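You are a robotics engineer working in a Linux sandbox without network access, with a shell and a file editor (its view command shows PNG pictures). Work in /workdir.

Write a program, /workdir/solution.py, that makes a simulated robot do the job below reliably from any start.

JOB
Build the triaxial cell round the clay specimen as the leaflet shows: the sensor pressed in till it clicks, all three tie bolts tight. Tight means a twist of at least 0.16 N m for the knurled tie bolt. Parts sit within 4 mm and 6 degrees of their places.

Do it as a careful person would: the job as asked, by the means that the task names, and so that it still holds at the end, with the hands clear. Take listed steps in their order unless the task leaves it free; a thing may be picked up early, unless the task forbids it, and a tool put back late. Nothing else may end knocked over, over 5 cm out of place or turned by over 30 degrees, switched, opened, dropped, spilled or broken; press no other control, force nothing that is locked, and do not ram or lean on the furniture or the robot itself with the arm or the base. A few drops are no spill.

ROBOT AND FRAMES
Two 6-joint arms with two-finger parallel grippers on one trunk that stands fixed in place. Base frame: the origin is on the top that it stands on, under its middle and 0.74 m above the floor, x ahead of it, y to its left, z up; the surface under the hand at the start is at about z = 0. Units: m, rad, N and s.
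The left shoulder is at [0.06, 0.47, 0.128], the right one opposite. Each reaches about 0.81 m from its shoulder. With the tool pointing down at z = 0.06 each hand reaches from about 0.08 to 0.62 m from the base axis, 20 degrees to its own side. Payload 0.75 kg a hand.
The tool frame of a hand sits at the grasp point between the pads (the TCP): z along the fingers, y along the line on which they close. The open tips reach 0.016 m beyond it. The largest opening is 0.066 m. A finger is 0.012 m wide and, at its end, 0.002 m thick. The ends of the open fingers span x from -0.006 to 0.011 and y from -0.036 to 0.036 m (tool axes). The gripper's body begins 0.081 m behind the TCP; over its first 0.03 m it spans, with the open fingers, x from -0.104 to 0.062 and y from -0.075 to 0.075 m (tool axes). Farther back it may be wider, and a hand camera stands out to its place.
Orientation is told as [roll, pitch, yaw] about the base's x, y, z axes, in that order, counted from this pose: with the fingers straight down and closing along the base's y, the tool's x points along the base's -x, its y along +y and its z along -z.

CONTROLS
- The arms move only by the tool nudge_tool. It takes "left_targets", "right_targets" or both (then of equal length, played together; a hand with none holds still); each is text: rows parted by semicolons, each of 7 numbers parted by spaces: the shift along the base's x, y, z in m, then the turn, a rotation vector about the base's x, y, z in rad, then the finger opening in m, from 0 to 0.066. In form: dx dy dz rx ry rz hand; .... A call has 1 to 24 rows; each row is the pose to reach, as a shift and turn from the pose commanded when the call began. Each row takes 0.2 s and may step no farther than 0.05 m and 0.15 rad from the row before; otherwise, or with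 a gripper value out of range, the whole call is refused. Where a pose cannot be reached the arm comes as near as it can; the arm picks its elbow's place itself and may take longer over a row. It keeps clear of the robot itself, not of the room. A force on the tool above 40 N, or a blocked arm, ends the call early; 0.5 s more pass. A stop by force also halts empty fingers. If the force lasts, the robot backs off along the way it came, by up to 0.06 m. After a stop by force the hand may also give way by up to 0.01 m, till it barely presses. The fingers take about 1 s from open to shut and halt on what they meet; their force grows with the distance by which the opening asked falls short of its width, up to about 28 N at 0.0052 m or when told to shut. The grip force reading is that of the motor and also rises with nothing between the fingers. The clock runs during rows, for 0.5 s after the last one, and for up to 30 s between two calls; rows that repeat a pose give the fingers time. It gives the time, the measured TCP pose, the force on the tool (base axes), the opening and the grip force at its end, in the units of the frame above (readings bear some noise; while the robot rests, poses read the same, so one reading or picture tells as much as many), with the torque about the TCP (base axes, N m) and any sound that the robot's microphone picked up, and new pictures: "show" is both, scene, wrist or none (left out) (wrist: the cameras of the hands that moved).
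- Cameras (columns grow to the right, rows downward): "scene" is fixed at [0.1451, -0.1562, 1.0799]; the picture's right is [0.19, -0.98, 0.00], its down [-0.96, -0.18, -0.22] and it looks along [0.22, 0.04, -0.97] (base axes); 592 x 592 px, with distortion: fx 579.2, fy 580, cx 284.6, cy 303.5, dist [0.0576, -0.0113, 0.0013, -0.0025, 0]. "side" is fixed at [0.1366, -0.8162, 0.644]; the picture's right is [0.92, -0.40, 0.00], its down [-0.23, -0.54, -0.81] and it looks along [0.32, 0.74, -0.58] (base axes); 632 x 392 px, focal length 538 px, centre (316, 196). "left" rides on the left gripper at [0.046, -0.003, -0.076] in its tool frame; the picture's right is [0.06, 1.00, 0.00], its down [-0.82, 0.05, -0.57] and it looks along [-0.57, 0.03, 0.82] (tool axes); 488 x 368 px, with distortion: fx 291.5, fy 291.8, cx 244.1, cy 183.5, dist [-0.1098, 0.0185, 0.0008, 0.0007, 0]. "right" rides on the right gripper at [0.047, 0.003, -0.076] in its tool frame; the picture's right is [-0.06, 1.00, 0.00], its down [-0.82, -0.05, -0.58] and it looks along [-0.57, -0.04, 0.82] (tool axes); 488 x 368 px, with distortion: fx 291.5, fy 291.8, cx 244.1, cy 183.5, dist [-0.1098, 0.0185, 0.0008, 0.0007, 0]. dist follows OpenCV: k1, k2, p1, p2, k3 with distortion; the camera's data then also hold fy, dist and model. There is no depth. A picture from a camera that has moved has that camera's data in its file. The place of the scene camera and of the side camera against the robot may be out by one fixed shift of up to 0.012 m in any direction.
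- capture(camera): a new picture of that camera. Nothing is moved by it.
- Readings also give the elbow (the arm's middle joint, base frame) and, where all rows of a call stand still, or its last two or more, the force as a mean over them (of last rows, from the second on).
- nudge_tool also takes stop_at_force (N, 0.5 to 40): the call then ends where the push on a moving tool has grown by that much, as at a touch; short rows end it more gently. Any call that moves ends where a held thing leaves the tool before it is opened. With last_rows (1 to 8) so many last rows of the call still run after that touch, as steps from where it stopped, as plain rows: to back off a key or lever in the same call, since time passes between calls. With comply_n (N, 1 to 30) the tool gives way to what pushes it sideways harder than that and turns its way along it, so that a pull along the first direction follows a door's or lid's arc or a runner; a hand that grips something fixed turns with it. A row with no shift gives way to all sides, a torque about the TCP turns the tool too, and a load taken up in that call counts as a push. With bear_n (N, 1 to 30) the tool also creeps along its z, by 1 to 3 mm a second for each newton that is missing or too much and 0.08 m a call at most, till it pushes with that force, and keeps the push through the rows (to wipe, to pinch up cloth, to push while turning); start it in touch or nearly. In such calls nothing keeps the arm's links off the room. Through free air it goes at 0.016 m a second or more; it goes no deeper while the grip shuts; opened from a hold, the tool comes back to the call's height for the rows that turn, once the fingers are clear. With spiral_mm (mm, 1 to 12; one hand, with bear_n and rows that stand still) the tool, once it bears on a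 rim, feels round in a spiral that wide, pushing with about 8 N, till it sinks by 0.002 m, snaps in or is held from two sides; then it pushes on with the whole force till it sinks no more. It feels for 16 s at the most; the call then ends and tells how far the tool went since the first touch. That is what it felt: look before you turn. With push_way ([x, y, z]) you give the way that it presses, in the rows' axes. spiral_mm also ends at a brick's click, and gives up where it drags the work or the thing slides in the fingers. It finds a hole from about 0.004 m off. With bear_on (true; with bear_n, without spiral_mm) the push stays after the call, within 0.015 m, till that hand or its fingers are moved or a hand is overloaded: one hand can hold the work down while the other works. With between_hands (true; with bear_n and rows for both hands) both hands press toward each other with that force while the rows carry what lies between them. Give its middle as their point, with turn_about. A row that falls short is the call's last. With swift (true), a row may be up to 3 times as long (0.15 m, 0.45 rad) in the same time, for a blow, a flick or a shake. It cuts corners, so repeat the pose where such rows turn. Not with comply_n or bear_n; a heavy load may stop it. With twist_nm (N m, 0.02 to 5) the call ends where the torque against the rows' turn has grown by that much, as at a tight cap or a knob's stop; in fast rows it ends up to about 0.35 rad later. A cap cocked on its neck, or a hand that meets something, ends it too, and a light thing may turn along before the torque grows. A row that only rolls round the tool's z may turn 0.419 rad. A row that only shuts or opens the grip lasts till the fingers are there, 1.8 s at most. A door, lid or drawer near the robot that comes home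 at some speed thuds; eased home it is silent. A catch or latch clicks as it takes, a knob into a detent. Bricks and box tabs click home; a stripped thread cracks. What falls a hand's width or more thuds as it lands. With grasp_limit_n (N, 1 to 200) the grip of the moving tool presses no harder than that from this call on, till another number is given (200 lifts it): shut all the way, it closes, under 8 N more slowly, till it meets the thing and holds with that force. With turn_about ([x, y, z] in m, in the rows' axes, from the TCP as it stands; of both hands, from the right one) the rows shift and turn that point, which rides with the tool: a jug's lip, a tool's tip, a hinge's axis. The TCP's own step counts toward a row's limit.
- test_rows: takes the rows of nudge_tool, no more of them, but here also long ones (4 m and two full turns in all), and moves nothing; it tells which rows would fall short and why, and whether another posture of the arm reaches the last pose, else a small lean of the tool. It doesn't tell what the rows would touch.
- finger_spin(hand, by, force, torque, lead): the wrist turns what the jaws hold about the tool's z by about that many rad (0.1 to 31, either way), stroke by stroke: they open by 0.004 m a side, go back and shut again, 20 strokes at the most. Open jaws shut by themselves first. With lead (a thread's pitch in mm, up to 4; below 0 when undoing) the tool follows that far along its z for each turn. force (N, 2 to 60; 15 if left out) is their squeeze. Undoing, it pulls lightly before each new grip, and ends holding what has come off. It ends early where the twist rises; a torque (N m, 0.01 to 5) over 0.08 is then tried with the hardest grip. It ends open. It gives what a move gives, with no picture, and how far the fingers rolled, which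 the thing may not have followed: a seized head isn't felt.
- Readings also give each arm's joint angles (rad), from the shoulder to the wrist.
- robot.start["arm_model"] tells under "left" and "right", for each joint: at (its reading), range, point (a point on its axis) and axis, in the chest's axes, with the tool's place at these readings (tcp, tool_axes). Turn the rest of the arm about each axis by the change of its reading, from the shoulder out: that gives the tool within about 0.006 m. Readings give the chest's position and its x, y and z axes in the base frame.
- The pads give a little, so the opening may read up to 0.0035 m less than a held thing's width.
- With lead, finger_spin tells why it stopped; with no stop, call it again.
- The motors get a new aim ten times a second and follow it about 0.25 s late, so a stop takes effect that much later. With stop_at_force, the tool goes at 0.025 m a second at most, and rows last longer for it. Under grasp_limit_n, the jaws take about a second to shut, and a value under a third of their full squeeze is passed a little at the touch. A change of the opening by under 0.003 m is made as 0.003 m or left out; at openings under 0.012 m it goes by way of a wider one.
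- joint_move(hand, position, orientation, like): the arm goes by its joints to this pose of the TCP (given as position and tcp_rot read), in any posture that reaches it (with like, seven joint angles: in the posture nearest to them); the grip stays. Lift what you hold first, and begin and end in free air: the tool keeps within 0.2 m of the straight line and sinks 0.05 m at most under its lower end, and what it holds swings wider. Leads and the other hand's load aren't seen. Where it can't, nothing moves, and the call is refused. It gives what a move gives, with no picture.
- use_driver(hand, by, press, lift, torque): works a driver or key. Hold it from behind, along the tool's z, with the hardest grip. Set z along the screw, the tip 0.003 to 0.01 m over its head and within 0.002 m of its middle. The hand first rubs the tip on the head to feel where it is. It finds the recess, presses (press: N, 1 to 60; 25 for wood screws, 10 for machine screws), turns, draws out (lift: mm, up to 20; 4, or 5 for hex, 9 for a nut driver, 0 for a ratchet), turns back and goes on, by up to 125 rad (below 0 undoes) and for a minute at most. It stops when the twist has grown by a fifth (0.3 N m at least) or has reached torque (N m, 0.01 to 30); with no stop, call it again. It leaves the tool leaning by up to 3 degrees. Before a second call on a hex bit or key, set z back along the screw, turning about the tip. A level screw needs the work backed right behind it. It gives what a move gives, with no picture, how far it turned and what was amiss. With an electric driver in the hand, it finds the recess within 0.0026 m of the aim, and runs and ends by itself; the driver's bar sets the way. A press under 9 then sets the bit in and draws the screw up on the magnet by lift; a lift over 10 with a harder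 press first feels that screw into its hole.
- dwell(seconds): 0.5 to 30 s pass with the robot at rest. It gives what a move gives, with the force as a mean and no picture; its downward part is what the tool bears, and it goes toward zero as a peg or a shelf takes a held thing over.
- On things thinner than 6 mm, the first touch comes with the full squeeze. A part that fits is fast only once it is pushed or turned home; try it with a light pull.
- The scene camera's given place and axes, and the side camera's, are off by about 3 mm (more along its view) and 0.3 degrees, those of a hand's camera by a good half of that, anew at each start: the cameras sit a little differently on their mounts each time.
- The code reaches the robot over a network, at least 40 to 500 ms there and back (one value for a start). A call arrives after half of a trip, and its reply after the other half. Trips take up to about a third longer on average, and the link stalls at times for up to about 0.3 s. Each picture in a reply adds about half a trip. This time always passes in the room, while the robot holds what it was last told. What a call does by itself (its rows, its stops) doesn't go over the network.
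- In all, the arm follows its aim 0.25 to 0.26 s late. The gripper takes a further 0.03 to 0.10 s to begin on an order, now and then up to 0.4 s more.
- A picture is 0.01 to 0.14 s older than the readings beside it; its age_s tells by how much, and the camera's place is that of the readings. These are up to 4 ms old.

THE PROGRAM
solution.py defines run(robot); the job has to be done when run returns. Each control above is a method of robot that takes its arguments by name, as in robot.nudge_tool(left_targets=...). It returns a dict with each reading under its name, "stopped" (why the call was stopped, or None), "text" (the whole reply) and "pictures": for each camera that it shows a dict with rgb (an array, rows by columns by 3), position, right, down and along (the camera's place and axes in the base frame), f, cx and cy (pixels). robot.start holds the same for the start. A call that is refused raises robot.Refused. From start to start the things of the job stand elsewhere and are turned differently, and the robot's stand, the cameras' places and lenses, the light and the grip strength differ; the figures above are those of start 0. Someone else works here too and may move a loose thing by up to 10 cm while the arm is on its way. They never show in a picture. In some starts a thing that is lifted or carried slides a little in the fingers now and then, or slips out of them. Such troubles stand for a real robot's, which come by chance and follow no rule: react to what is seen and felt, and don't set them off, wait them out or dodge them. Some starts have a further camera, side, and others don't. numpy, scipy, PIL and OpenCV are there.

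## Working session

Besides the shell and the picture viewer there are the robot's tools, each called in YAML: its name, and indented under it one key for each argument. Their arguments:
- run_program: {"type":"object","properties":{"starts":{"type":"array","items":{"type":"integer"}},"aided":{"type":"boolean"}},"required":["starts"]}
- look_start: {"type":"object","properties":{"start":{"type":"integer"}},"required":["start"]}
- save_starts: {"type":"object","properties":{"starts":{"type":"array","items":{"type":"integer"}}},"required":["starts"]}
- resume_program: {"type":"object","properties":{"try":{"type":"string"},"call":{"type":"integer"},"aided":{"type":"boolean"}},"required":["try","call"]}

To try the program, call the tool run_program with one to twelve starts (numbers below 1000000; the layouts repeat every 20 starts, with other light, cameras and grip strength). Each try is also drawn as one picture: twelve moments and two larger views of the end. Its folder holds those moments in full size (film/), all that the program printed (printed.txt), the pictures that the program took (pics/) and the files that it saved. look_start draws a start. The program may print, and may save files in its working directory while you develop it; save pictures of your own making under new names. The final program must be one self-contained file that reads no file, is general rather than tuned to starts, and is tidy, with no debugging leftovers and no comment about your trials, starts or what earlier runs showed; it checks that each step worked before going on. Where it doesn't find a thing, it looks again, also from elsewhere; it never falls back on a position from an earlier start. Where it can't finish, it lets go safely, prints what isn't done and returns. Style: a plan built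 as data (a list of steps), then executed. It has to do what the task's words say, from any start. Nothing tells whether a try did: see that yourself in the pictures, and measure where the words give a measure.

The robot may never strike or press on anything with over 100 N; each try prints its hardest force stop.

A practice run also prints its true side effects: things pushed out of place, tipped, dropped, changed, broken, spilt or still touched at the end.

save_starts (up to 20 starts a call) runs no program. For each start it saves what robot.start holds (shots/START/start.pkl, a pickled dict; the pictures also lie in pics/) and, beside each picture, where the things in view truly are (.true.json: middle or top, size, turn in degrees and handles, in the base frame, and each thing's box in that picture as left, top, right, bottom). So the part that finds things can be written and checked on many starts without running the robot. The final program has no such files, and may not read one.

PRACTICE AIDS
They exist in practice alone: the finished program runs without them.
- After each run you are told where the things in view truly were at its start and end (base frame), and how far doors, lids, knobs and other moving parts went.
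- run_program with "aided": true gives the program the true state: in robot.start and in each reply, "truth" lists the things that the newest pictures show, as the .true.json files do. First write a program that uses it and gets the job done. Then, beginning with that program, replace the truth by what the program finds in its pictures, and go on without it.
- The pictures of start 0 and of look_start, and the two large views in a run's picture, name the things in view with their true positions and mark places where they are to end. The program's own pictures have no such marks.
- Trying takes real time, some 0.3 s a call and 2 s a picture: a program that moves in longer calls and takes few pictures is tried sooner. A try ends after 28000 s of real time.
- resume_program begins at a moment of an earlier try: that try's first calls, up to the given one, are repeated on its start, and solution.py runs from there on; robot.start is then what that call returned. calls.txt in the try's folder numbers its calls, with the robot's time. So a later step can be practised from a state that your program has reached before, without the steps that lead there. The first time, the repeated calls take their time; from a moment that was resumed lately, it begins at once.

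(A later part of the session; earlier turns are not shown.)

run_program:
  starts: [604,524,624,644,600,620,640,615,621,622,626,639]

```text
start 604: the program ran to its end; ended at 478 s after 217 calls; force stops 0; side effects: none; picture: runs/034_start604/film.png
truly, at the start (base frame, m): triaxial cell base middle [0.333, -0.1, 0.021], turned -90.0 degrees; porous stone middle [0.485, -0.045, 0.004], turned 171.0 degrees; clay specimen middle [0.487, 0.211, 0.035], turned -140.0 degrees; porous stone middle [0.111, -0.004, 0.004], turned 155.0 degrees; loading cap middle [0.219, 0.071, 0.008], turned 123.0 degrees; clear tube middle [0.294, 0.083, 0.066], turned 171.0 degrees; head plate middle [0.251, 0.27, 0.018], turned -73.0 degrees; loading ram middle [0.489, -0.138, 0.038], turned -169.0 degrees; pressure sensor middle [0.171, -0.155, 0.012], turned 163.0 degrees; knurled tie bolt middle [0.361, -0.317, 0.095], turned -103.0 degrees; knurled tie bolt middle [0.343, -0.395, 0.095], turned -103.0 degrees; knurled tie bolt middle [0.324, -0.473, 0.095], turned -103.0 degrees; bolt rack middle [0.302, -0.386, 0.024], turned -103.0 degrees; leaflet middle [0.654, -0.075, 0.133], turned -92.0 degrees
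truly, at the end (base frame, m): triaxial cell base middle [0.333, -0.1, 0.021], turned -90.0 degrees; porous stone middle [0.36, -0.1, 0.124], turned 100.0 degrees; clay specimen middle [0.361, -0.1, 0.085], turned 170.0 degrees; porous stone middle [0.36, -0.099, 0.046], turned 134.0 degrees; loading cap middle [0.361, -0.1, 0.136], turned -168.0 degrees; clear tube middle [0.294, 0.083, 0.066], turned 171.0 degrees; head plate middle [0.251, 0.27, 0.018], turned -73.0 degrees; loading ram middle [0.489, -0.138, 0.038], turned -169.0 degrees; pressure sensor middle [0.25, -0.1, 0.054], turned 110.0 degrees; knurled tie bolt middle [0.361, -0.317, 0.095], turned -103.0 degrees; knurled tie bolt middle [0.343, -0.395, 0.095], turned -103.0 degrees; knurled tie bolt middle [0.324, -0.473, 0.095], turned -103.0 degrees; bolt rack middle [0.302, -0.386, 0.024], turned -103.0 degrees
calls 46 81 113 143 178 217

start 524: the program ran to its end; ended at 566 s after 281 calls; force stops 0; side effects: none; picture: runs/034_start524/film.png
truly, at the start (base frame, m): triaxial cell base middle [0.333, -0.1, 0.021], turned -90.0 degrees; porous stone middle [0.485, -0.045, 0.004], turned 171.0 degrees; clay specimen middle [0.487, 0.211, 0.035], turned -140.0 degrees; porous stone middle [0.111, -0.004, 0.004], turned 155.0 degrees; loading cap middle [0.219, 0.071, 0.008], turned 123.0 degrees; clear tube middle [0.294, 0.083, 0.066], turned 171.0 degrees; head plate middle [0.251, 0.27, 0.018], turned -73.0 degrees; loading ram middle [0.489, -0.138, 0.038], turned -169.0 degrees; pressure sensor middle [0.171, -0.155, 0.012], turned 163.0 degrees; knurled tie bolt middle [0.361, -0.317, 0.095], turned -103.0 degrees; knurled tie bolt middle [0.343, -0.395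, 0.095], turned -103.0 degrees; knurled tie bolt middle [0.324, -0.473, 0.095], turned -103.0 degrees; bolt rack middle [0.302, -0.386, 0.024], turned -103.0 degrees; leaflet middle [0.654, -0.075, 0.133], turned -92.0 degrees
truly, at the end (base frame, m): triaxial cell base middle [0.333, -0.1, 0.021], turned -90.0 degrees; porous stone middle [0.36, -0.101, 0.124], turned 101.0 degrees; clay specimen middle [0.359, -0.101, 0.085], turned -116.0 degrees; porous stone middle [0.361, -0.099, 0.046], turned 165.0 degrees; loading cap middle [0.361, -0.101, 0.136], turned -167.0 degrees; clear tube middle [0.294, 0.083, 0.066], turned 171.0 degrees; head plate middle [0.251, 0.27, 0.018], turned -73.0 degrees; loading ram middle [0.489, -0.138, 0.038], turned -169.0 degrees; pressure sensor middle [0.25, -0.1, 0.054], turned 110.0 degrees; knurled tie bolt middle [0.361, -0.317, 0.095], turned -103.0 degrees; knurled tie bolt middle [0.343, -0.395, 0.095], turned -103.0 degrees; knurled tie bolt middle [0.324, -0.473, 0.095], turned -103.0 degrees; bolt rack middle [0.302, -0.386, 0.024], turned -103.0 degrees
stack clay: the clay does not sit true
find again clay 173
calls 46 80 131 216 244 281

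start 624: the program ran to its end; ended at 462 s after 219 calls; force stops 0; side effects: none; picture: runs/034_start624/film.png
truly, at the start (base frame, m): triaxial cell base middle [0.333, -0.1, 0.021], turned -90.0 degrees; porous stone middle [0.485, -0.045, 0.004], turned 171.0 degrees; clay specimen middle [0.487, 0.211, 0.035], turned -140.0 degrees; porous stone middle [0.111, -0.004, 0.004], turned 155.0 degrees; loading cap middle [0.219, 0.071, 0.008], turned 123.0 degrees; clear tube middle [0.294, 0.083, 0.066], turned 171.0 degrees; head plate middle [0.251, 0.27, 0.018], turned -73.0 degrees; loading ram middle [0.489, -0.138, 0.038], turned -169.0 degrees; pressure sensor middle [0.171, -0.155, 0.012], turned 163.0 degrees; knurled tie bolt middle [0.361, -0.317, 0.095], turned -103.0 degrees; knurled tie bolt middle [0.343, -0.395, 0.095], turned -103.0 degrees; knurled tie bolt middle [0.324, -0.473, 0.095], turned -103.0 degrees; bolt rack middle [0.302, -0.386, 0.024], turned -103.0 degrees; leaflet middle [0.654, -0.075, 0.133], turned -92.0 degrees
truly, at the end (base frame, m): triaxial cell base middle [0.333, -0.1, 0.021], turned -90.0 degrees; porous stone middle [0.36, -0.099, 0.124], turned -169.0 degrees; clay specimen middle [0.36, -0.099, 0.085], turned 170.0 degrees; porous stone middle [0.36, -0.1, 0.046], turned 174.0 degrees; loading cap middle [0.36, -0.101, 0.136], turned 175.0 degrees; clear tube middle [0.294, 0.083, 0.066], turned 171.0 degrees; head plate middle [0.251, 0.27, 0.018], turned -73.0 degrees; loading ram middle [0.489, -0.138, 0.038], turned -169.0 degrees; pressure sensor middle [0.25, -0.1, 0.054], turned 105.0 degrees; knurled tie bolt middle [0.361, -0.317, 0.095], turned -103.0 degrees;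 knurled tie bolt middle [0.343, -0.395, 0.095], turned -103.0 degrees; knurled tie bolt middle [0.324, -0.473, 0.095], turned -103.0 degrees; bolt rack middle [0.302, -0.386, 0.024], turned -103.0 degrees
calls 46 87 120 149 181 219

start 644: the program ran to its end; ended at 413 s after 217 calls; force stops 0; side effects: none; picture: runs/034_start644/film.png
truly, at the start (base frame, m): triaxial cell base middle [0.333, -0.1, 0.021], turned -90.0 degrees; porous stone middle [0.485, -0.045, 0.004], turned 171.0 degrees; clay specimen middle [0.487, 0.211, 0.035], turned -140.0 degrees; porous stone middle [0.111, -0.004, 0.004], turned 155.0 degrees; loading cap middle [0.219, 0.071, 0.008], turned 123.0 degrees; clear tube middle [0.294, 0.083, 0.066], turned 171.0 degrees; head plate middle [0.251, 0.27, 0.018], turned -73.0 degrees; loading ram middle [0.489, -0.138, 0.038], turned -169.0 degrees; pressure sensor middle [0.171, -0.155, 0.012], turned 163.0 degrees; knurled tie bolt middle [0.361, -0.317, 0.095], turned -103.0 degrees; knurled tie bolt middle [0.343, -0.395, 0.095], turned -103.0 degrees; knurled tie bolt middle [0.324, -0.473, 0.095], turned -103.0 degrees; bolt rack middle [0.302, -0.386, 0.024], turned -103.0 degrees; leaflet middle [0.654, -0.075, 0.133], turned -92.0 degrees
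truly, at the end (base frame, m): triaxial cell base middle [0.333, -0.1, 0.021], turned -90.0 degrees; porous stone middle [0.36, -0.1, 0.124], turned 111.0 degrees; clay specimen middle [0.361, -0.1, 0.085], turned 173.0 degrees; porous stone middle [0.36, -0.1, 0.046], turned 117.0 degrees; loading cap middle [0.36, -0.1, 0.136], turned -174.0 degrees; clear tube middle [0.294, 0.083, 0.066], turned 171.0 degrees; head plate middle [0.251, 0.27, 0.018], turned -73.0 degrees; loading ram middle [0.489, -0.138, 0.038], turned -169.0 degrees; pressure sensor middle [0.25, -0.1, 0.054], turned 109.0 degrees; knurled tie bolt middle [0.361, -0.317, 0.095], turned -103.0 degrees; knurled tie bolt middle [0.343, -0.395, 0.095], turned -103.0 degrees; knurled tie bolt middle [0.324, -0.473, 0.095], turned -103.0 degrees; bolt rack middle [0.302, -0.386, 0.024], turned -103.0 degrees
calls 46 80 113 143 181 217

start 600: the program ran to its end; ended at 536 s after 268 calls; force stops 0; side effects: none; picture: runs/034_start600/film.png
truly, at the start (base frame, m): triaxial cell base middle [0.457, -0.101, 0.021], turned 176.0 degrees; porous stone middle [0.239, -0.092, 0.004], turned 119.0 degrees; clay specimen middle [0.32, 0.24, 0.035], turned -28.0 degrees; porous stone middle [0.295, -0.016, 0.004], turned 157.0 degrees; loading cap middle [0.247, 0.26, 0.008], turned 69.0 degrees; clear tube middle [0.404, 0.082, 0.066], turned -60.0 degrees; head plate middle [0.485, 0.267, 0.018], turned -127.0 degrees; loading ram middle [0.209, -0.146, 0.038], turned -76.0 degrees; pressure sensor middle [0.192, -0.293, 0.012], turned 92.0 degrees; knurled tie bolt middle [0.494, -0.294, 0.095], turned -96.0 degrees; knurled tie bolt middle [0.486, -0.374, 0.095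], turned -96.0 degrees; knurled tie bolt middle [0.477, -0.453, 0.095], turned -96.0 degrees; bolt rack middle [0.444, -0.37, 0.024], turned -96.0 degrees; leaflet middle [0.708, -0.154, 0.133], turned -93.0 degrees
truly, at the end (base frame, m): triaxial cell base middle [0.457, -0.101, 0.021], turned 176.0 degrees; porous stone middle [0.455, -0.127, 0.046], turned 36.0 degrees; clay specimen middle [0.454, -0.127, 0.085], turned -83.0 degrees; porous stone middle [0.455, -0.128, 0.124], turned 82.0 degrees; loading cap middle [0.455, -0.128, 0.136], turned 15.0 degrees; clear tube middle [0.404, 0.082, 0.066], turned -60.0 degrees; head plate middle [0.485, 0.267, 0.018], turned -127.0 degrees; loading ram middle [0.209, -0.146, 0.038], turned -76.0 degrees; pressure sensor middle [0.463, -0.018, 0.054], turned 105.0 degrees; knurled tie bolt middle [0.494, -0.294, 0.095], turned -96.0 degrees; knurled tie bolt middle [0.486, -0.374, 0.095], turned -96.0 degrees; knurled tie bolt middle [0.477, -0.453, 0.095], turned -96.0 degrees; bolt rack middle [0.444, -0.37, 0.024], turned -96.0 degrees
stack stone 1: the stone 1 is not where it was
find again stone 1 91
stack cap: the cap is not where it was
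find again cap 225
calls 45 83 127 179 214 268

start 620: the program ran to its end; ended at 437 s after 251 calls; force stops 0; side effects: none; picture: runs/034_start620/film.png
truly, at the start (base frame, m): triaxial cell base middle [0.457, -0.101, 0.021], turned 176.0 degrees; porous stone middle [0.239, -0.092, 0.004], turned 119.0 degrees; clay specimen middle [0.32, 0.24, 0.035], turned -28.0 degrees; porous stone middle [0.295, -0.016, 0.004], turned 157.0 degrees; loading cap middle [0.247, 0.26, 0.008], turned 69.0 degrees; clear tube middle [0.404, 0.082, 0.066], turned -60.0 degrees; head plate middle [0.485, 0.267, 0.018], turned -127.0 degrees; loading ram middle [0.209, -0.146, 0.038], turned -76.0 degrees; pressure sensor middle [0.192, -0.293, 0.012], turned 92.0 degrees; knurled tie bolt middle [0.494, -0.294, 0.095], turned -96.0 degrees; knurled tie bolt middle [0.486, -0.374, 0.095], turned -96.0 degrees; knurled tie bolt middle [0.477, -0.453, 0.095], turned -96.0 degrees; bolt rack middle [0.444, -0.37, 0.024], turned -96.0 degrees
truly, at the end (base frame, m): triaxial cell base middle [0.457, -0.101, 0.021], turned 176.0 degrees; porous stone middle [0.455, -0.128, 0.046], turned -65.0 degrees; clay specimen middle [0.456, -0.127, 0.085], turned -82.0 degrees; porous stone middle [0.454, -0.128, 0.124], turned 123.0 degrees; loading cap middle [0.455, -0.128, 0.136], turned 16.0 degrees; clear tube middle [0.404, 0.082, 0.066], turned -60.0 degrees; head plate middle [0.485, 0.267, 0.018], turned -127.0 degrees; loading ram middle [0.209, -0.146, 0.038], turned -76.0 degrees; pressure sensor middle [0.463, -0.018, 0.054], turned 107.0 degrees; knurled tie bolt middle [0.494, -0.294, 0.095], turned -96.0 degrees; knurled tie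 bolt middle [0.486, -0.374, 0.095], turned -96.0 degrees; knurled tie bolt middle [0.477, -0.453, 0.095], turned -96.0 degrees; bolt rack middle [0.444, -0.37, 0.024], turned -96.0 degrees
calls 45 83 124 171 204 251

start 640: the program ran to its end; ended at 557 s after 246 calls; force stops 0; side effects: none; picture: runs/034_start640/film.png
truly, at the start (base frame, m): triaxial cell base middle [0.457, -0.101, 0.021], turned 176.0 degrees; porous stone middle [0.239, -0.092, 0.004], turned 119.0 degrees; clay specimen middle [0.32, 0.24, 0.035], turned -28.0 degrees; porous stone middle [0.295, -0.016, 0.004], turned 157.0 degrees; loading cap middle [0.247, 0.26, 0.008], turned 69.0 degrees; clear tube middle [0.404, 0.082, 0.066], turned -60.0 degrees; head plate middle [0.485, 0.267, 0.018], turned -127.0 degrees; loading ram middle [0.209, -0.146, 0.038], turned -76.0 degrees; pressure sensor middle [0.192, -0.293, 0.012], turned 92.0 degrees; knurled tie bolt middle [0.494, -0.294, 0.095], turned -96.0 degrees; knurled tie bolt middle [0.486, -0.374, 0.095], turned -96.0 degrees; knurled tie bolt middle [0.477, -0.453, 0.095], turned -96.0 degrees; bolt rack middle [0.444, -0.37, 0.024], turned -96.0 degrees
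truly, at the end (base frame, m): triaxial cell base middle [0.457, -0.101, 0.021], turned 176.0 degrees; porous stone middle [0.455, -0.128, 0.046], turned 148.0 degrees; clay specimen middle [0.454, -0.127, 0.085], turned -87.0 degrees; porous stone middle [0.456, -0.128, 0.124], turned 83.0 degrees; loading cap middle [0.454, -0.129, 0.136], turned 15.0 degrees; clear tube middle [0.404, 0.082, 0.066], turned -60.0 degrees; head plate middle [0.485, 0.267, 0.018], turned -127.0 degrees; loading ram middle [0.209, -0.146, 0.038], turned -76.0 degrees; pressure sensor middle [0.463, -0.018, 0.054], turned 106.0 degrees; knurled tie bolt middle [0.494, -0.294, 0.095], turned -96.0 degrees; knurled tie bolt middle [0.486, -0.374, 0.095], turned -96.0 degrees; knurled tie bolt middle [0.477, -0.453, 0.095], turned -96.0 degrees; bolt rack middle [0.444, -0.37, 0.024], turned -96.0 degrees
stack stone 1: the stone 1 is not where it was
find again stone 1 89
calls 45 81 124 169 201 246

start 615: the program ran to its end; ended at 420 s after 224 calls; force stops 0; side effects: none; picture: runs/034_start615/film.png
truly, at the start (base frame, m): triaxial cell base middle [0.201, -0.012, 0.021], turned -82.0 degrees; porous stone middle [0.356, -0.074, 0.004], turned -177.0 degrees; clay specimen middle [0.391, 0.254, 0.035], turned -67.0 degrees; porous stone middle [0.335, 0.4, 0.004], turned -77.0 degrees; loading cap middle [0.427, 0.318, 0.008], turned 151.0 degrees; clear tube middle [0.474, -0.128, 0.066], turned 138.0 degrees; head plate middle [0.495, 0.11, 0.018], turned 165.0 degrees; loading ram middle [0.549, -0.123, 0.038], turned 3.0 degrees; pressure sensor middle [0.351, -0.26, 0.012], turned -124.0 degrees; knurled tie bolt middle [0.506, -0.246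, 0.095], turned -90.0 degrees; knurled tie bolt middle [0.505, -0.326, 0.095], turned -90.0 degrees; knurled tie bolt middle [0.505, -0.406, 0.095], turned -90.0 degrees
truly, at the end (base frame, m): triaxial cell base middle [0.201, -0.012, 0.021], turned -82.0 degrees; porous stone middle [0.227, -0.009, 0.046], turned -129.0 degrees; clay specimen middle [0.229, -0.009, 0.085], turned -109.0 degrees; porous stone middle [0.229, -0.009, 0.124], turned -118.0 degrees; loading cap middle [0.228, -0.008, 0.136], turned 120.0 degrees; clear tube middle [0.474, -0.128, 0.066], turned 138.0 degrees; head plate middle [0.495, 0.11, 0.018], turned 165.0 degrees; loading ram middle [0.549, -0.123, 0.038], turned 3.0 degrees; pressure sensor middle [0.119, -0.024, 0.054], turned -140.0 degrees; knurled tie bolt middle [0.506, -0.246, 0.095], turned -90.0 degrees; knurled tie bolt middle [0.505, -0.326, 0.095], turned -90.0 degrees; knurled tie bolt middle [0.505, -0.406, 0.095], turned -90.0 degrees
press in sensor: the sensor has left the hand
find again sensor 59
calls 47 99 128 158 191 224

start 621: the program ran to its end; ended at 539 s after 266 calls; force stops 0; side effects: none; picture: runs/034_start621/film.png
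truly, at the start (base frame, m): triaxial cell base middle [0.36, -0.037, 0.021], turned -84.0 degrees; porous stone middle [0.554, 0.004, 0.004], turned 177.0 degrees; clay specimen middle [0.1, 0.067, 0.035], turned 108.0 degrees; porous stone middle [0.491, 0.138, 0.004], turned -120.0 degrees; loading cap middle [0.162, 0.081, 0.008], turned 22.0 degrees; clear tube middle [0.12, 0.163, 0.066], turned -161.0 degrees; head plate middle [0.352, 0.355, 0.018], turned 100.0 degrees; loading ram middle [0.521, -0.058, 0.038], turned 174.0 degrees; pressure sensor middle [0.581, -0.353, 0.012], turned 134.0 degrees; knurled tie bolt middle [0.461, -0.29, 0.095], turned -117.0 degrees; knurled tie bolt middle [0.424, -0.361, 0.095], turned -117.0 degrees; knurled tie bolt middle [0.387, -0.432, 0.095], turned -117.0 degrees; bolt rack middle [0.387, -0.342, 0.024], turned -117.0 degrees
truly, at the end (base frame, m): triaxial cell base middle [0.36, -0.037, 0.021], turned -84.0 degrees; porous stone middle [0.387, -0.036, 0.046], turned 154.0 degrees; clay specimen middle [0.387, -0.035, 0.085], turned 105.0 degrees; porous stone middle [0.387, -0.034, 0.124], turned -143.0 degrees; loading cap middle [0.388, -0.034, 0.136], turned -12.0 degrees; clear tube middle [0.12, 0.163, 0.066], turned -161.0 degrees; head plate middle [0.352, 0.355, 0.018], turned 100.0 degrees; loading ram middle [0.521, -0.058, 0.038], turned 174.0 degrees; pressure sensor middle [0.277, -0.047, 0.054], turned -175.0 degrees; knurled tie bolt middle [0.461, -0.29, 0.095], turned -117.0 degrees; knurled tie bolt middle [0.424, -0.361, 0.095], turned -117.0 degrees; knurled tie bolt middle [0.387, -0.432, 0.095], turned -117.0 degrees; bolt rack middle [0.387, -0.342, 0.024], turned -117.0 degrees
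calls 48 118 152 192 225 266

start 622: the program ran to its end; ended at 505 s after 244 calls; force stops 0; side effects: none; picture: runs/034_start622/film.png
truly, at the start (base frame, m): triaxial cell base middle [0.414, -0.072, 0.021], turned -78.0 degrees; porous stone middle [0.149, -0.066, 0.004], turned -172.0 degrees; clay specimen middle [0.239, -0.109, 0.035], turned 3.0 degrees; porous stone middle [0.216, -0.042, 0.004], turned -22.0 degrees; loading cap middle [0.195, 0.157, 0.008], turned -55.0 degrees; clear tube middle [0.49, 0.122, 0.066], turned -17.0 degrees; head plate middle [0.525, 0.262, 0.018], turned 19.0 degrees; loading ram middle [0.587, -0.403, 0.038], turned 66.0 degrees; pressure sensor middle [0.18, -0.259, 0.012], turned 114.0 degrees; knurled tie bolt middle [0.444, -0.305, 0.095], turned -89.0 degrees; knurled tie bolt middle [0.446, -0.385, 0.095], turned -89.0 degrees; knurled tie bolt middle [0.448, -0.465, 0.095], turned -89.0 degrees; bolt rack middle [0.404, -0.386, 0.024], turned -89.0 degrees; leaflet middle [0.682, -0.096, 0.133], turned -89.0 degrees
truly, at the end (base frame, m): triaxial cell base middle [0.414, -0.072, 0.021], turned -78.0 degrees; porous stone middle [0.44, -0.066, 0.046], turned -159.0 degrees; clay specimen middle [0.44, -0.066, 0.085], turned -15.0 degrees; porous stone middle [0.44, -0.067, 0.124], turned -54.0 degrees; loading cap middle [0.439, -0.067, 0.136], turned -72.0 degrees; clear tube middle [0.49, 0.122, 0.066], turned -17.0 degrees; head plate middle [0.525, 0.262, 0.018], turned 19.0 degrees; loading ram middle [0.587, -0.403, 0.038], turned 66.0 degrees; pressure sensor middle [0.333, -0.09, 0.054], turned 160.0 degrees; knurled tie bolt middle [0.444, -0.305, 0.095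], turned -89.0 degrees; knurled tie bolt middle [0.446, -0.385, 0.095], turned -89.0 degrees; knurled tie bolt middle [0.448, -0.465, 0.095], turned -89.0 degrees; bolt rack middle [0.404, -0.386, 0.024], turned -89.0 degrees
calls 48 84 127 157 201 244

start 626: the program ran to its end; ended at 486 s after 267 calls; force stops 0; side effects: none; picture: runs/034_start626/film.png
truly, at the start (base frame, m): triaxial cell base middle [0.474, -0.037, 0.021], turned 4.0 degrees; porous stone middle [0.306, -0.075, 0.004], turned 31.0 degrees; clay specimen middle [0.284, 0.164, 0.035], turned 159.0 degrees; porous stone middle [0.444, 0.157, 0.004], turned -60.0 degrees; loading cap middle [0.514, 0.124, 0.008], turned 84.0 degrees; clear tube middle [0.268, 0.022, 0.066], turned 123.0 degrees; head plate middle [0.457, 0.358, 0.018], turned -13.0 degrees; loading ram middle [0.496, -0.329, 0.038], turned -137.0 degrees; pressure sensor middle [0.473, -0.268, 0.012], turned -133.0 degrees; knurled tie bolt middle [0.388, -0.253, 0.095], turned -113.0 degrees; knurled tie bolt middle [0.357, -0.327, 0.095], turned -113.0 degrees; knurled tie bolt middle [0.326, -0.401, 0.095], turned -113.0 degrees; bolt rack middle [0.319, -0.311, 0.024], turned -113.0 degrees
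truly, at the end (base frame, m): triaxial cell base middle [0.474, -0.037, 0.021], turned 4.0 degrees; porous stone middle [0.474, -0.01, 0.046], turned 26.0 degrees; clay specimen middle [0.473, -0.011, 0.085], turned 133.0 degrees; porous stone middle [0.473, -0.012, 0.124], turned -97.0 degrees; loading cap middle [0.473, -0.011, 0.136], turned 88.0 degrees; clear tube middle [0.268, 0.022, 0.066], turned 123.0 degrees; head plate middle [0.457, 0.358, 0.018], turned -13.0 degrees; loading ram middle [0.496, -0.329, 0.038], turned -137.0 degrees; pressure sensor middle [0.48, -0.12, 0.054], turned 73.0 degrees; knurled tie bolt middle [0.388, -0.253, 0.095], turned -113.0 degrees; knurled tie bolt middle [0.357, -0.327, 0.095], turned -113.0 degrees; knurled tie bolt middle [0.326, -0.401, 0.095], turned -113.0 degrees; bolt rack middle [0.319, -0.311, 0.024], turned -113.0 degrees
calls 46 117 166 197 230 267

start 639: the program ran to its end; ended at 516 s after 263 calls; force stops 0; side effects: none; picture: runs/034_start639/film.png
truly, at the start (base frame, m): triaxial cell base middle [0.424, -0.047, 0.021], turned -95.0 degrees; porous stone middle [0.519, 0.346, 0.004], turned 26.0 degrees; clay specimen middle [0.593, 0.217, 0.035], turned -129.0 degrees; porous stone middle [0.351, 0.337, 0.004], turned 100.0 degrees; loading cap middle [0.295, 0.142, 0.008], turned 128.0 degrees; clear tube middle [0.17, 0.215, 0.066], turned 36.0 degrees; head plate middle [0.45, 0.221, 0.018], turned 9.0 degrees; loading ram middle [0.238, -0.312, 0.038], turned 61.0 degrees; pressure sensor middle [0.412, -0.288, 0.02], turned 64.0 degrees; knurled tie bolt middle [0.515, -0.232, 0.095], turned -92.0 degrees; knurled tie bolt middle [0.513, -0.313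, 0.095], turned -92.0 degrees; knurled tie bolt middle [0.511, -0.393, 0.095], turned -92.0 degrees; bolt rack middle [0.472, -0.311, 0.024], turned -92.0 degrees; leaflet middle [0.671, -0.118, 0.133], turned -87.0 degrees
truly, at the end (base frame, m): triaxial cell base middle [0.424, -0.047, 0.021], turned -95.0 degrees; porous stone middle [0.451, -0.048, 0.124], turned 41.0 degrees; clay specimen middle [0.453, -0.048, 0.085], turned -154.0 degrees; porous stone middle [0.451, -0.049, 0.046], turned 115.0 degrees; loading cap middle [0.451, -0.048, 0.136], turned 103.0 degrees; clear tube middle [0.17, 0.215, 0.066], turned 36.0 degrees; head plate middle [0.45, 0.221, 0.018], turned 9.0 degrees; loading ram middle [0.238, -0.312, 0.038], turned 61.0 degrees; pressure sensor middle [0.34, -0.04, 0.054], turned 177.0 degrees; knurled tie bolt middle [0.515, -0.232, 0.095], turned -92.0 degrees; knurled tie bolt middle [0.513, -0.313, 0.095], turned -92.0 degrees; knurled tie bolt middle [0.511, -0.393, 0.095], turned -92.0 degrees
calls 48 113 151 189 220 263
```

```bash
cd /workdir && python3 t41.py 034; sed -n '/STEP 2 /,/STEP 3 /p' runs/034_start524/dev.txt | sed -n '/LOWER/,$p' | cut -c1-120 | head -50; echo; sed -n '/STEP 2 /,/STEP 4 /p' runs/034_start639/dev.txt | grep -A14 LOWER | cut -c1-120; grep END runs/034_start639/dev.txt
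```

```text
stone 24 landings Counter({1: 17, 2: 4, 3: 2, 4: 1})
 first z pct [0.4 1.  1.2 1.9 2.2 3.3] release z [0.4 1.2 2.1 2.3] after z [-1.2 -0.4 -0.1  0.2  0.3]
   fall -9 0.3 2 shift at release mean 0.36 max 0.41 final mean 0.62 max 0.94
   fall 0.3 0.8 3 shift at release mean 0.25 max 0.32 final mean 0.84 max 0.91
   fall 0.8 1.3 3 shift at release mean 0.55 max 0.78 final mean 0.88 max 1.14
   fall 1.3 9 16 shift at release mean 0.39 max 0.67 final mean 0.66 max 1.33
    034_start524 [-1.9  1.   1.5] [ 0.7 -1.7  1.9] [0.5 0.  2. ] -> [ 0.9  0.3 -0.4]
    034_start622 [-1.1 -0.7  1. ] [1.1 1.  2.9] [-0.6 -0.8  0.6] -> [-0.1 -0.6 -0.2]
    034_start626 [0.3 1.6 1.5] [0.3 0.5 3.4] [0.8 0.6 4. ] [0.8 0.8 1.6] -> [ 1.1  0.6 -0.3]
clay 12 landings Counter({1: 8, 2: 4})
 first z pct [0.4 0.6 1.1 2.4 3.6 4.2] release z [0.3 0.6 1.3 2. ] after z [0.  0.1 0.3 0.5 0.5]
   fall -9 0.3 6 shift at release mean 0.58 max 1.91 final mean 1.19 max 2.31
   fall 0.3 0.8 4 shift at release mean 0.51 max 0.81 final mean 1.31 max 1.63
   fall 1.3 9 2 shift at release mean 0.12 max 0.14 final mean 0.78 max 1.10
cap 12 landings Counter({1: 8, 2: 4})
 first z pct [-0.1  0.3  1.2  1.9  3.1  3.5] release z [-0.1  1.1  1.8  2.1] after z [0.  0.  0.2 0.7 0.7]
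   fall -9 0.3 3 shift at release mean 0.41 max 0.54 final mean 0.71 max 1.21
   fall 0.3 0.8 4 shift at release mean 0.38 max 0.61 final mean 0.85 max 0.98
   fall 0.8 1.3 3 shift at release mean 0.38 max 0.41 final mean 0.75 max 1.06
   fall 1.3 9 2 shift at release mean 0.57 max 0.70 final mean 1.11 max 1.30
     LOWER
  154 move l 2 rows t=329 miss [-1.3  1.1 -0.3] tz -0.04 
  155 look left ok: be cy s2 rm  
  156 look right ok: be cy sr s2 te rm  
     offset clay [-1.9  1.3  1.1] lean 0.3 
  157 move l 1 rows t=332 miss [-2.   0.  -0.9] tz -0.02 
  158 move l 1 rows t=334 miss [-2.1 -1.4  2.1] 
  159 move l 1 rows t=336 miss [-0.5  0.2 -1.9] 
  160 look left ok: be cy s2 rm  
  161 look right ok: be cy sr s2 te rm  
     offset clay [0.2 0.4 5.8] lean 0.2 
  162 move l 1 rows t=339 miss [-1.1  1.3 -1.5] 
  163 move l 1 rows t=340 miss [0.1 1.3 0.6] 
  164 move l 1 rows t=342 miss [0.4 0.1 0.3] 
  165 look left ok: be cy s2 rm  
  166 look right ok: be cy sr s2 te rm  
     offset clay [ 1.1 -0.8  8.5] lean 0.1 
  167 move l 2 rows t=346 miss [0.5 0.3 1. ] tz 0.00 
  168 look left ok: be cy s2 rm  
  169 look right ok: be cy sr s2 te rm  
     offset clay [ 1.1 -0.3  2.8] lean 0.1 
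  170 grip l 49 -> 48.800000000000004 0.2 
  171 move l 7 rows t=352 miss [ 1.3 -0.5 -0.1] 
  172 look left ok: be cy s2 rm  
  173 look right ok: be cy sr s2 te rm  
     offset clay [ 3.9 -0.9  0.5] lean 0.5 
!!! stack clay: the clay does not sit true
!!! find again clay 173
  174 look scene ok: be hd sr cp te rm b1  
  176 move l 28 rows t=362 miss [-0.7  0.   0.6] 
  178 move r 15 rows t=369 miss [ 0.5 -0.3  1.6] 
  179 look right ok: be sr s2 rm b1  
  180 move r 7 rows t=374 miss [-1.4  0.6 -0.8] 
  181 look right ok: be hd cy cp te rm  
     FOUND clay [362.7 -91.5  50.4] lean 0
  182 look scene ok: be hd sr cp te b2 b3  
TAKE clay right cost 0.1 o57 [-1.4  7.3]
  183 move r 9 rows t=381 miss [-0.4  0.2 -1.1] 
  184 look right ok: be cy s1 s2 cp te rm  
  185 move r 4 rows t=384 miss [ 0.8 -0.2 -1.8] 
  186 look right ok: be cy s1 s2 te rm  
  187 move r 3 rows t=387 miss [-0.3 -1.1  1. ] tz 0.03 
  188 look right ok: be cy s1 s2  
  189 grip r 0 -> 34.5 3.5 
  190 move r 2 rows t=393 miss [ 0.9  0.5 -0.1] tz 0.05 
  191 move r 2 rows t=395 miss [ 1.  -0.  -0.6] tz 0.01 
  192 look right ok: be cy s1 te rm  
     offset clay [ 6.3 -0.8 17.2] lean 0.5 
     in hand vs plan [-0.3  0.7 -1.2 -6.5  1.5 -0.1]
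  194 move l 23 rows t=403 miss [-0.2 -1.1  3.5] 

     LOWER
  182 move l 2 rows t=377 miss [ 0.3  0.7 -0.8] tz -0.02 
  183 look left ok: be cy b1  
  184 look right ok: be hd cy sr  
     offset clay [0.3 0.9 0.5] lean 0.5 
  185 grip l 49 -> 49.2 0.0 
  186 move l 8 rows t=383 miss [ 0.1 -1.7 -1.7] 
  187 look left ok: be cy b1 b2  
  188 look right ok: be hd cy sr  
     offset clay [2.2 0.7 0.3] lean 0.1 
STEP 3 stack stone 2 call 189 cpu 53 mem 253
  190 look scene ok: be cy sr s2 cp te rm b1 b2 b3  
TAKE stone 2 left cost 2.5 o57 [-44.   37.5]
  192 move l 21 rows t=394 miss [ 0.1 -0.6  1.1] 
  193 look left ok: hd s2  
--
     LOWER
  213 move l 2 rows t=426 miss [-0.3  0.7 -0.2] tz -0.04 
  214 look left ok: be cy s2  
  215 look right ok: be cy sr s2  
     offset stone 2 [0.1 0.1 1.3] lean 0.4 
  216 grip l 49 -> 49.3 0.0 
  217 move l 8 rows t=432 miss [-0.3 -0.4 -1.8] 
  218 look left ok: be cy s2 b1  
  219 look right ok: be hd cy sr s2  
     offset stone 2 [ 0.2  0.  -0.1] lean 0.4 
STEP 4 stack cap call 220 cpu 56 mem 253
END {'clay': array([-1. ,  2.3, 50.4]), 'sensor': array([   0.3, -110.3,   54.6]), 'stone 1': array([ 0.3,  0. , 42. ]), 'stone 2': array([ -0.3,   0.1, 119.9]), 'cap': array([ -0.9,   0.3, 128. ])}
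```

```bash
cd /workdir && ls && wc -l src/*.py && grep -n "2\.7\|0\.0027" src/h_job.py
```

```text
arm.pkl
ba.pkl
ba.py
build.py
core.py
dev.txt
dk
dl
dv.py
ed1.py
ed10.py
ed11.py
ed12.py
ed2.py
ed3.py
ed4.py
ed5.py
ed6.py
ed7.py
ed8.py
ed9.py
fit_fric.py
fit_q.py
kin.py
mk
mont.py
old
pics
plot.py
rp.py
runs
shapefit.py
shots
sim.py
solution.py
src
start0
sub.py
t.py
t10.py
t11.py
t12.py
t13.py
t14.py
t15.py
t16.py
t17.py
t18.py
t19.py
t2.py
t20.py
t21.py
t22.py
t23.py
t24.py
t25.py
t26.py
t27.py
t28.py
t29.py
t3.py
t30.py
t31.py
t32.py
t33.py
t34.py
t35.py
t36.py
t37.py
t38.py
t39.py
t4.py
t40.py
t41.py
t42.py
t43.py
t5.py
t6.py
t7.py
t8.py
t9.py
t_b.py
t_e.py
t_f.py
t_fric.py
t_h.py
t_hand.py
t_k.py
t_k2.py
t_k3.py
t_m.py
t_p.py
t_r.py
t_s.py
t_s2.py
t_tr.py
t_x.py
tails
truth.py
v
vis0.py
   168 src/a_geometry.py
   210 src/b_shapes.py
   259 src/c_view.py
   151 src/d_world.py
   231 src/e_eyes.py
   255 src/f_planner.py
   185 src/g_arms.py
   557 src/h_job.py
  2016 total
417:        if norm(self.misses(name, seat())[0]) > 2.7 * MM or gap(seat(), self.world.pose(name))[1] > 0.07:
```

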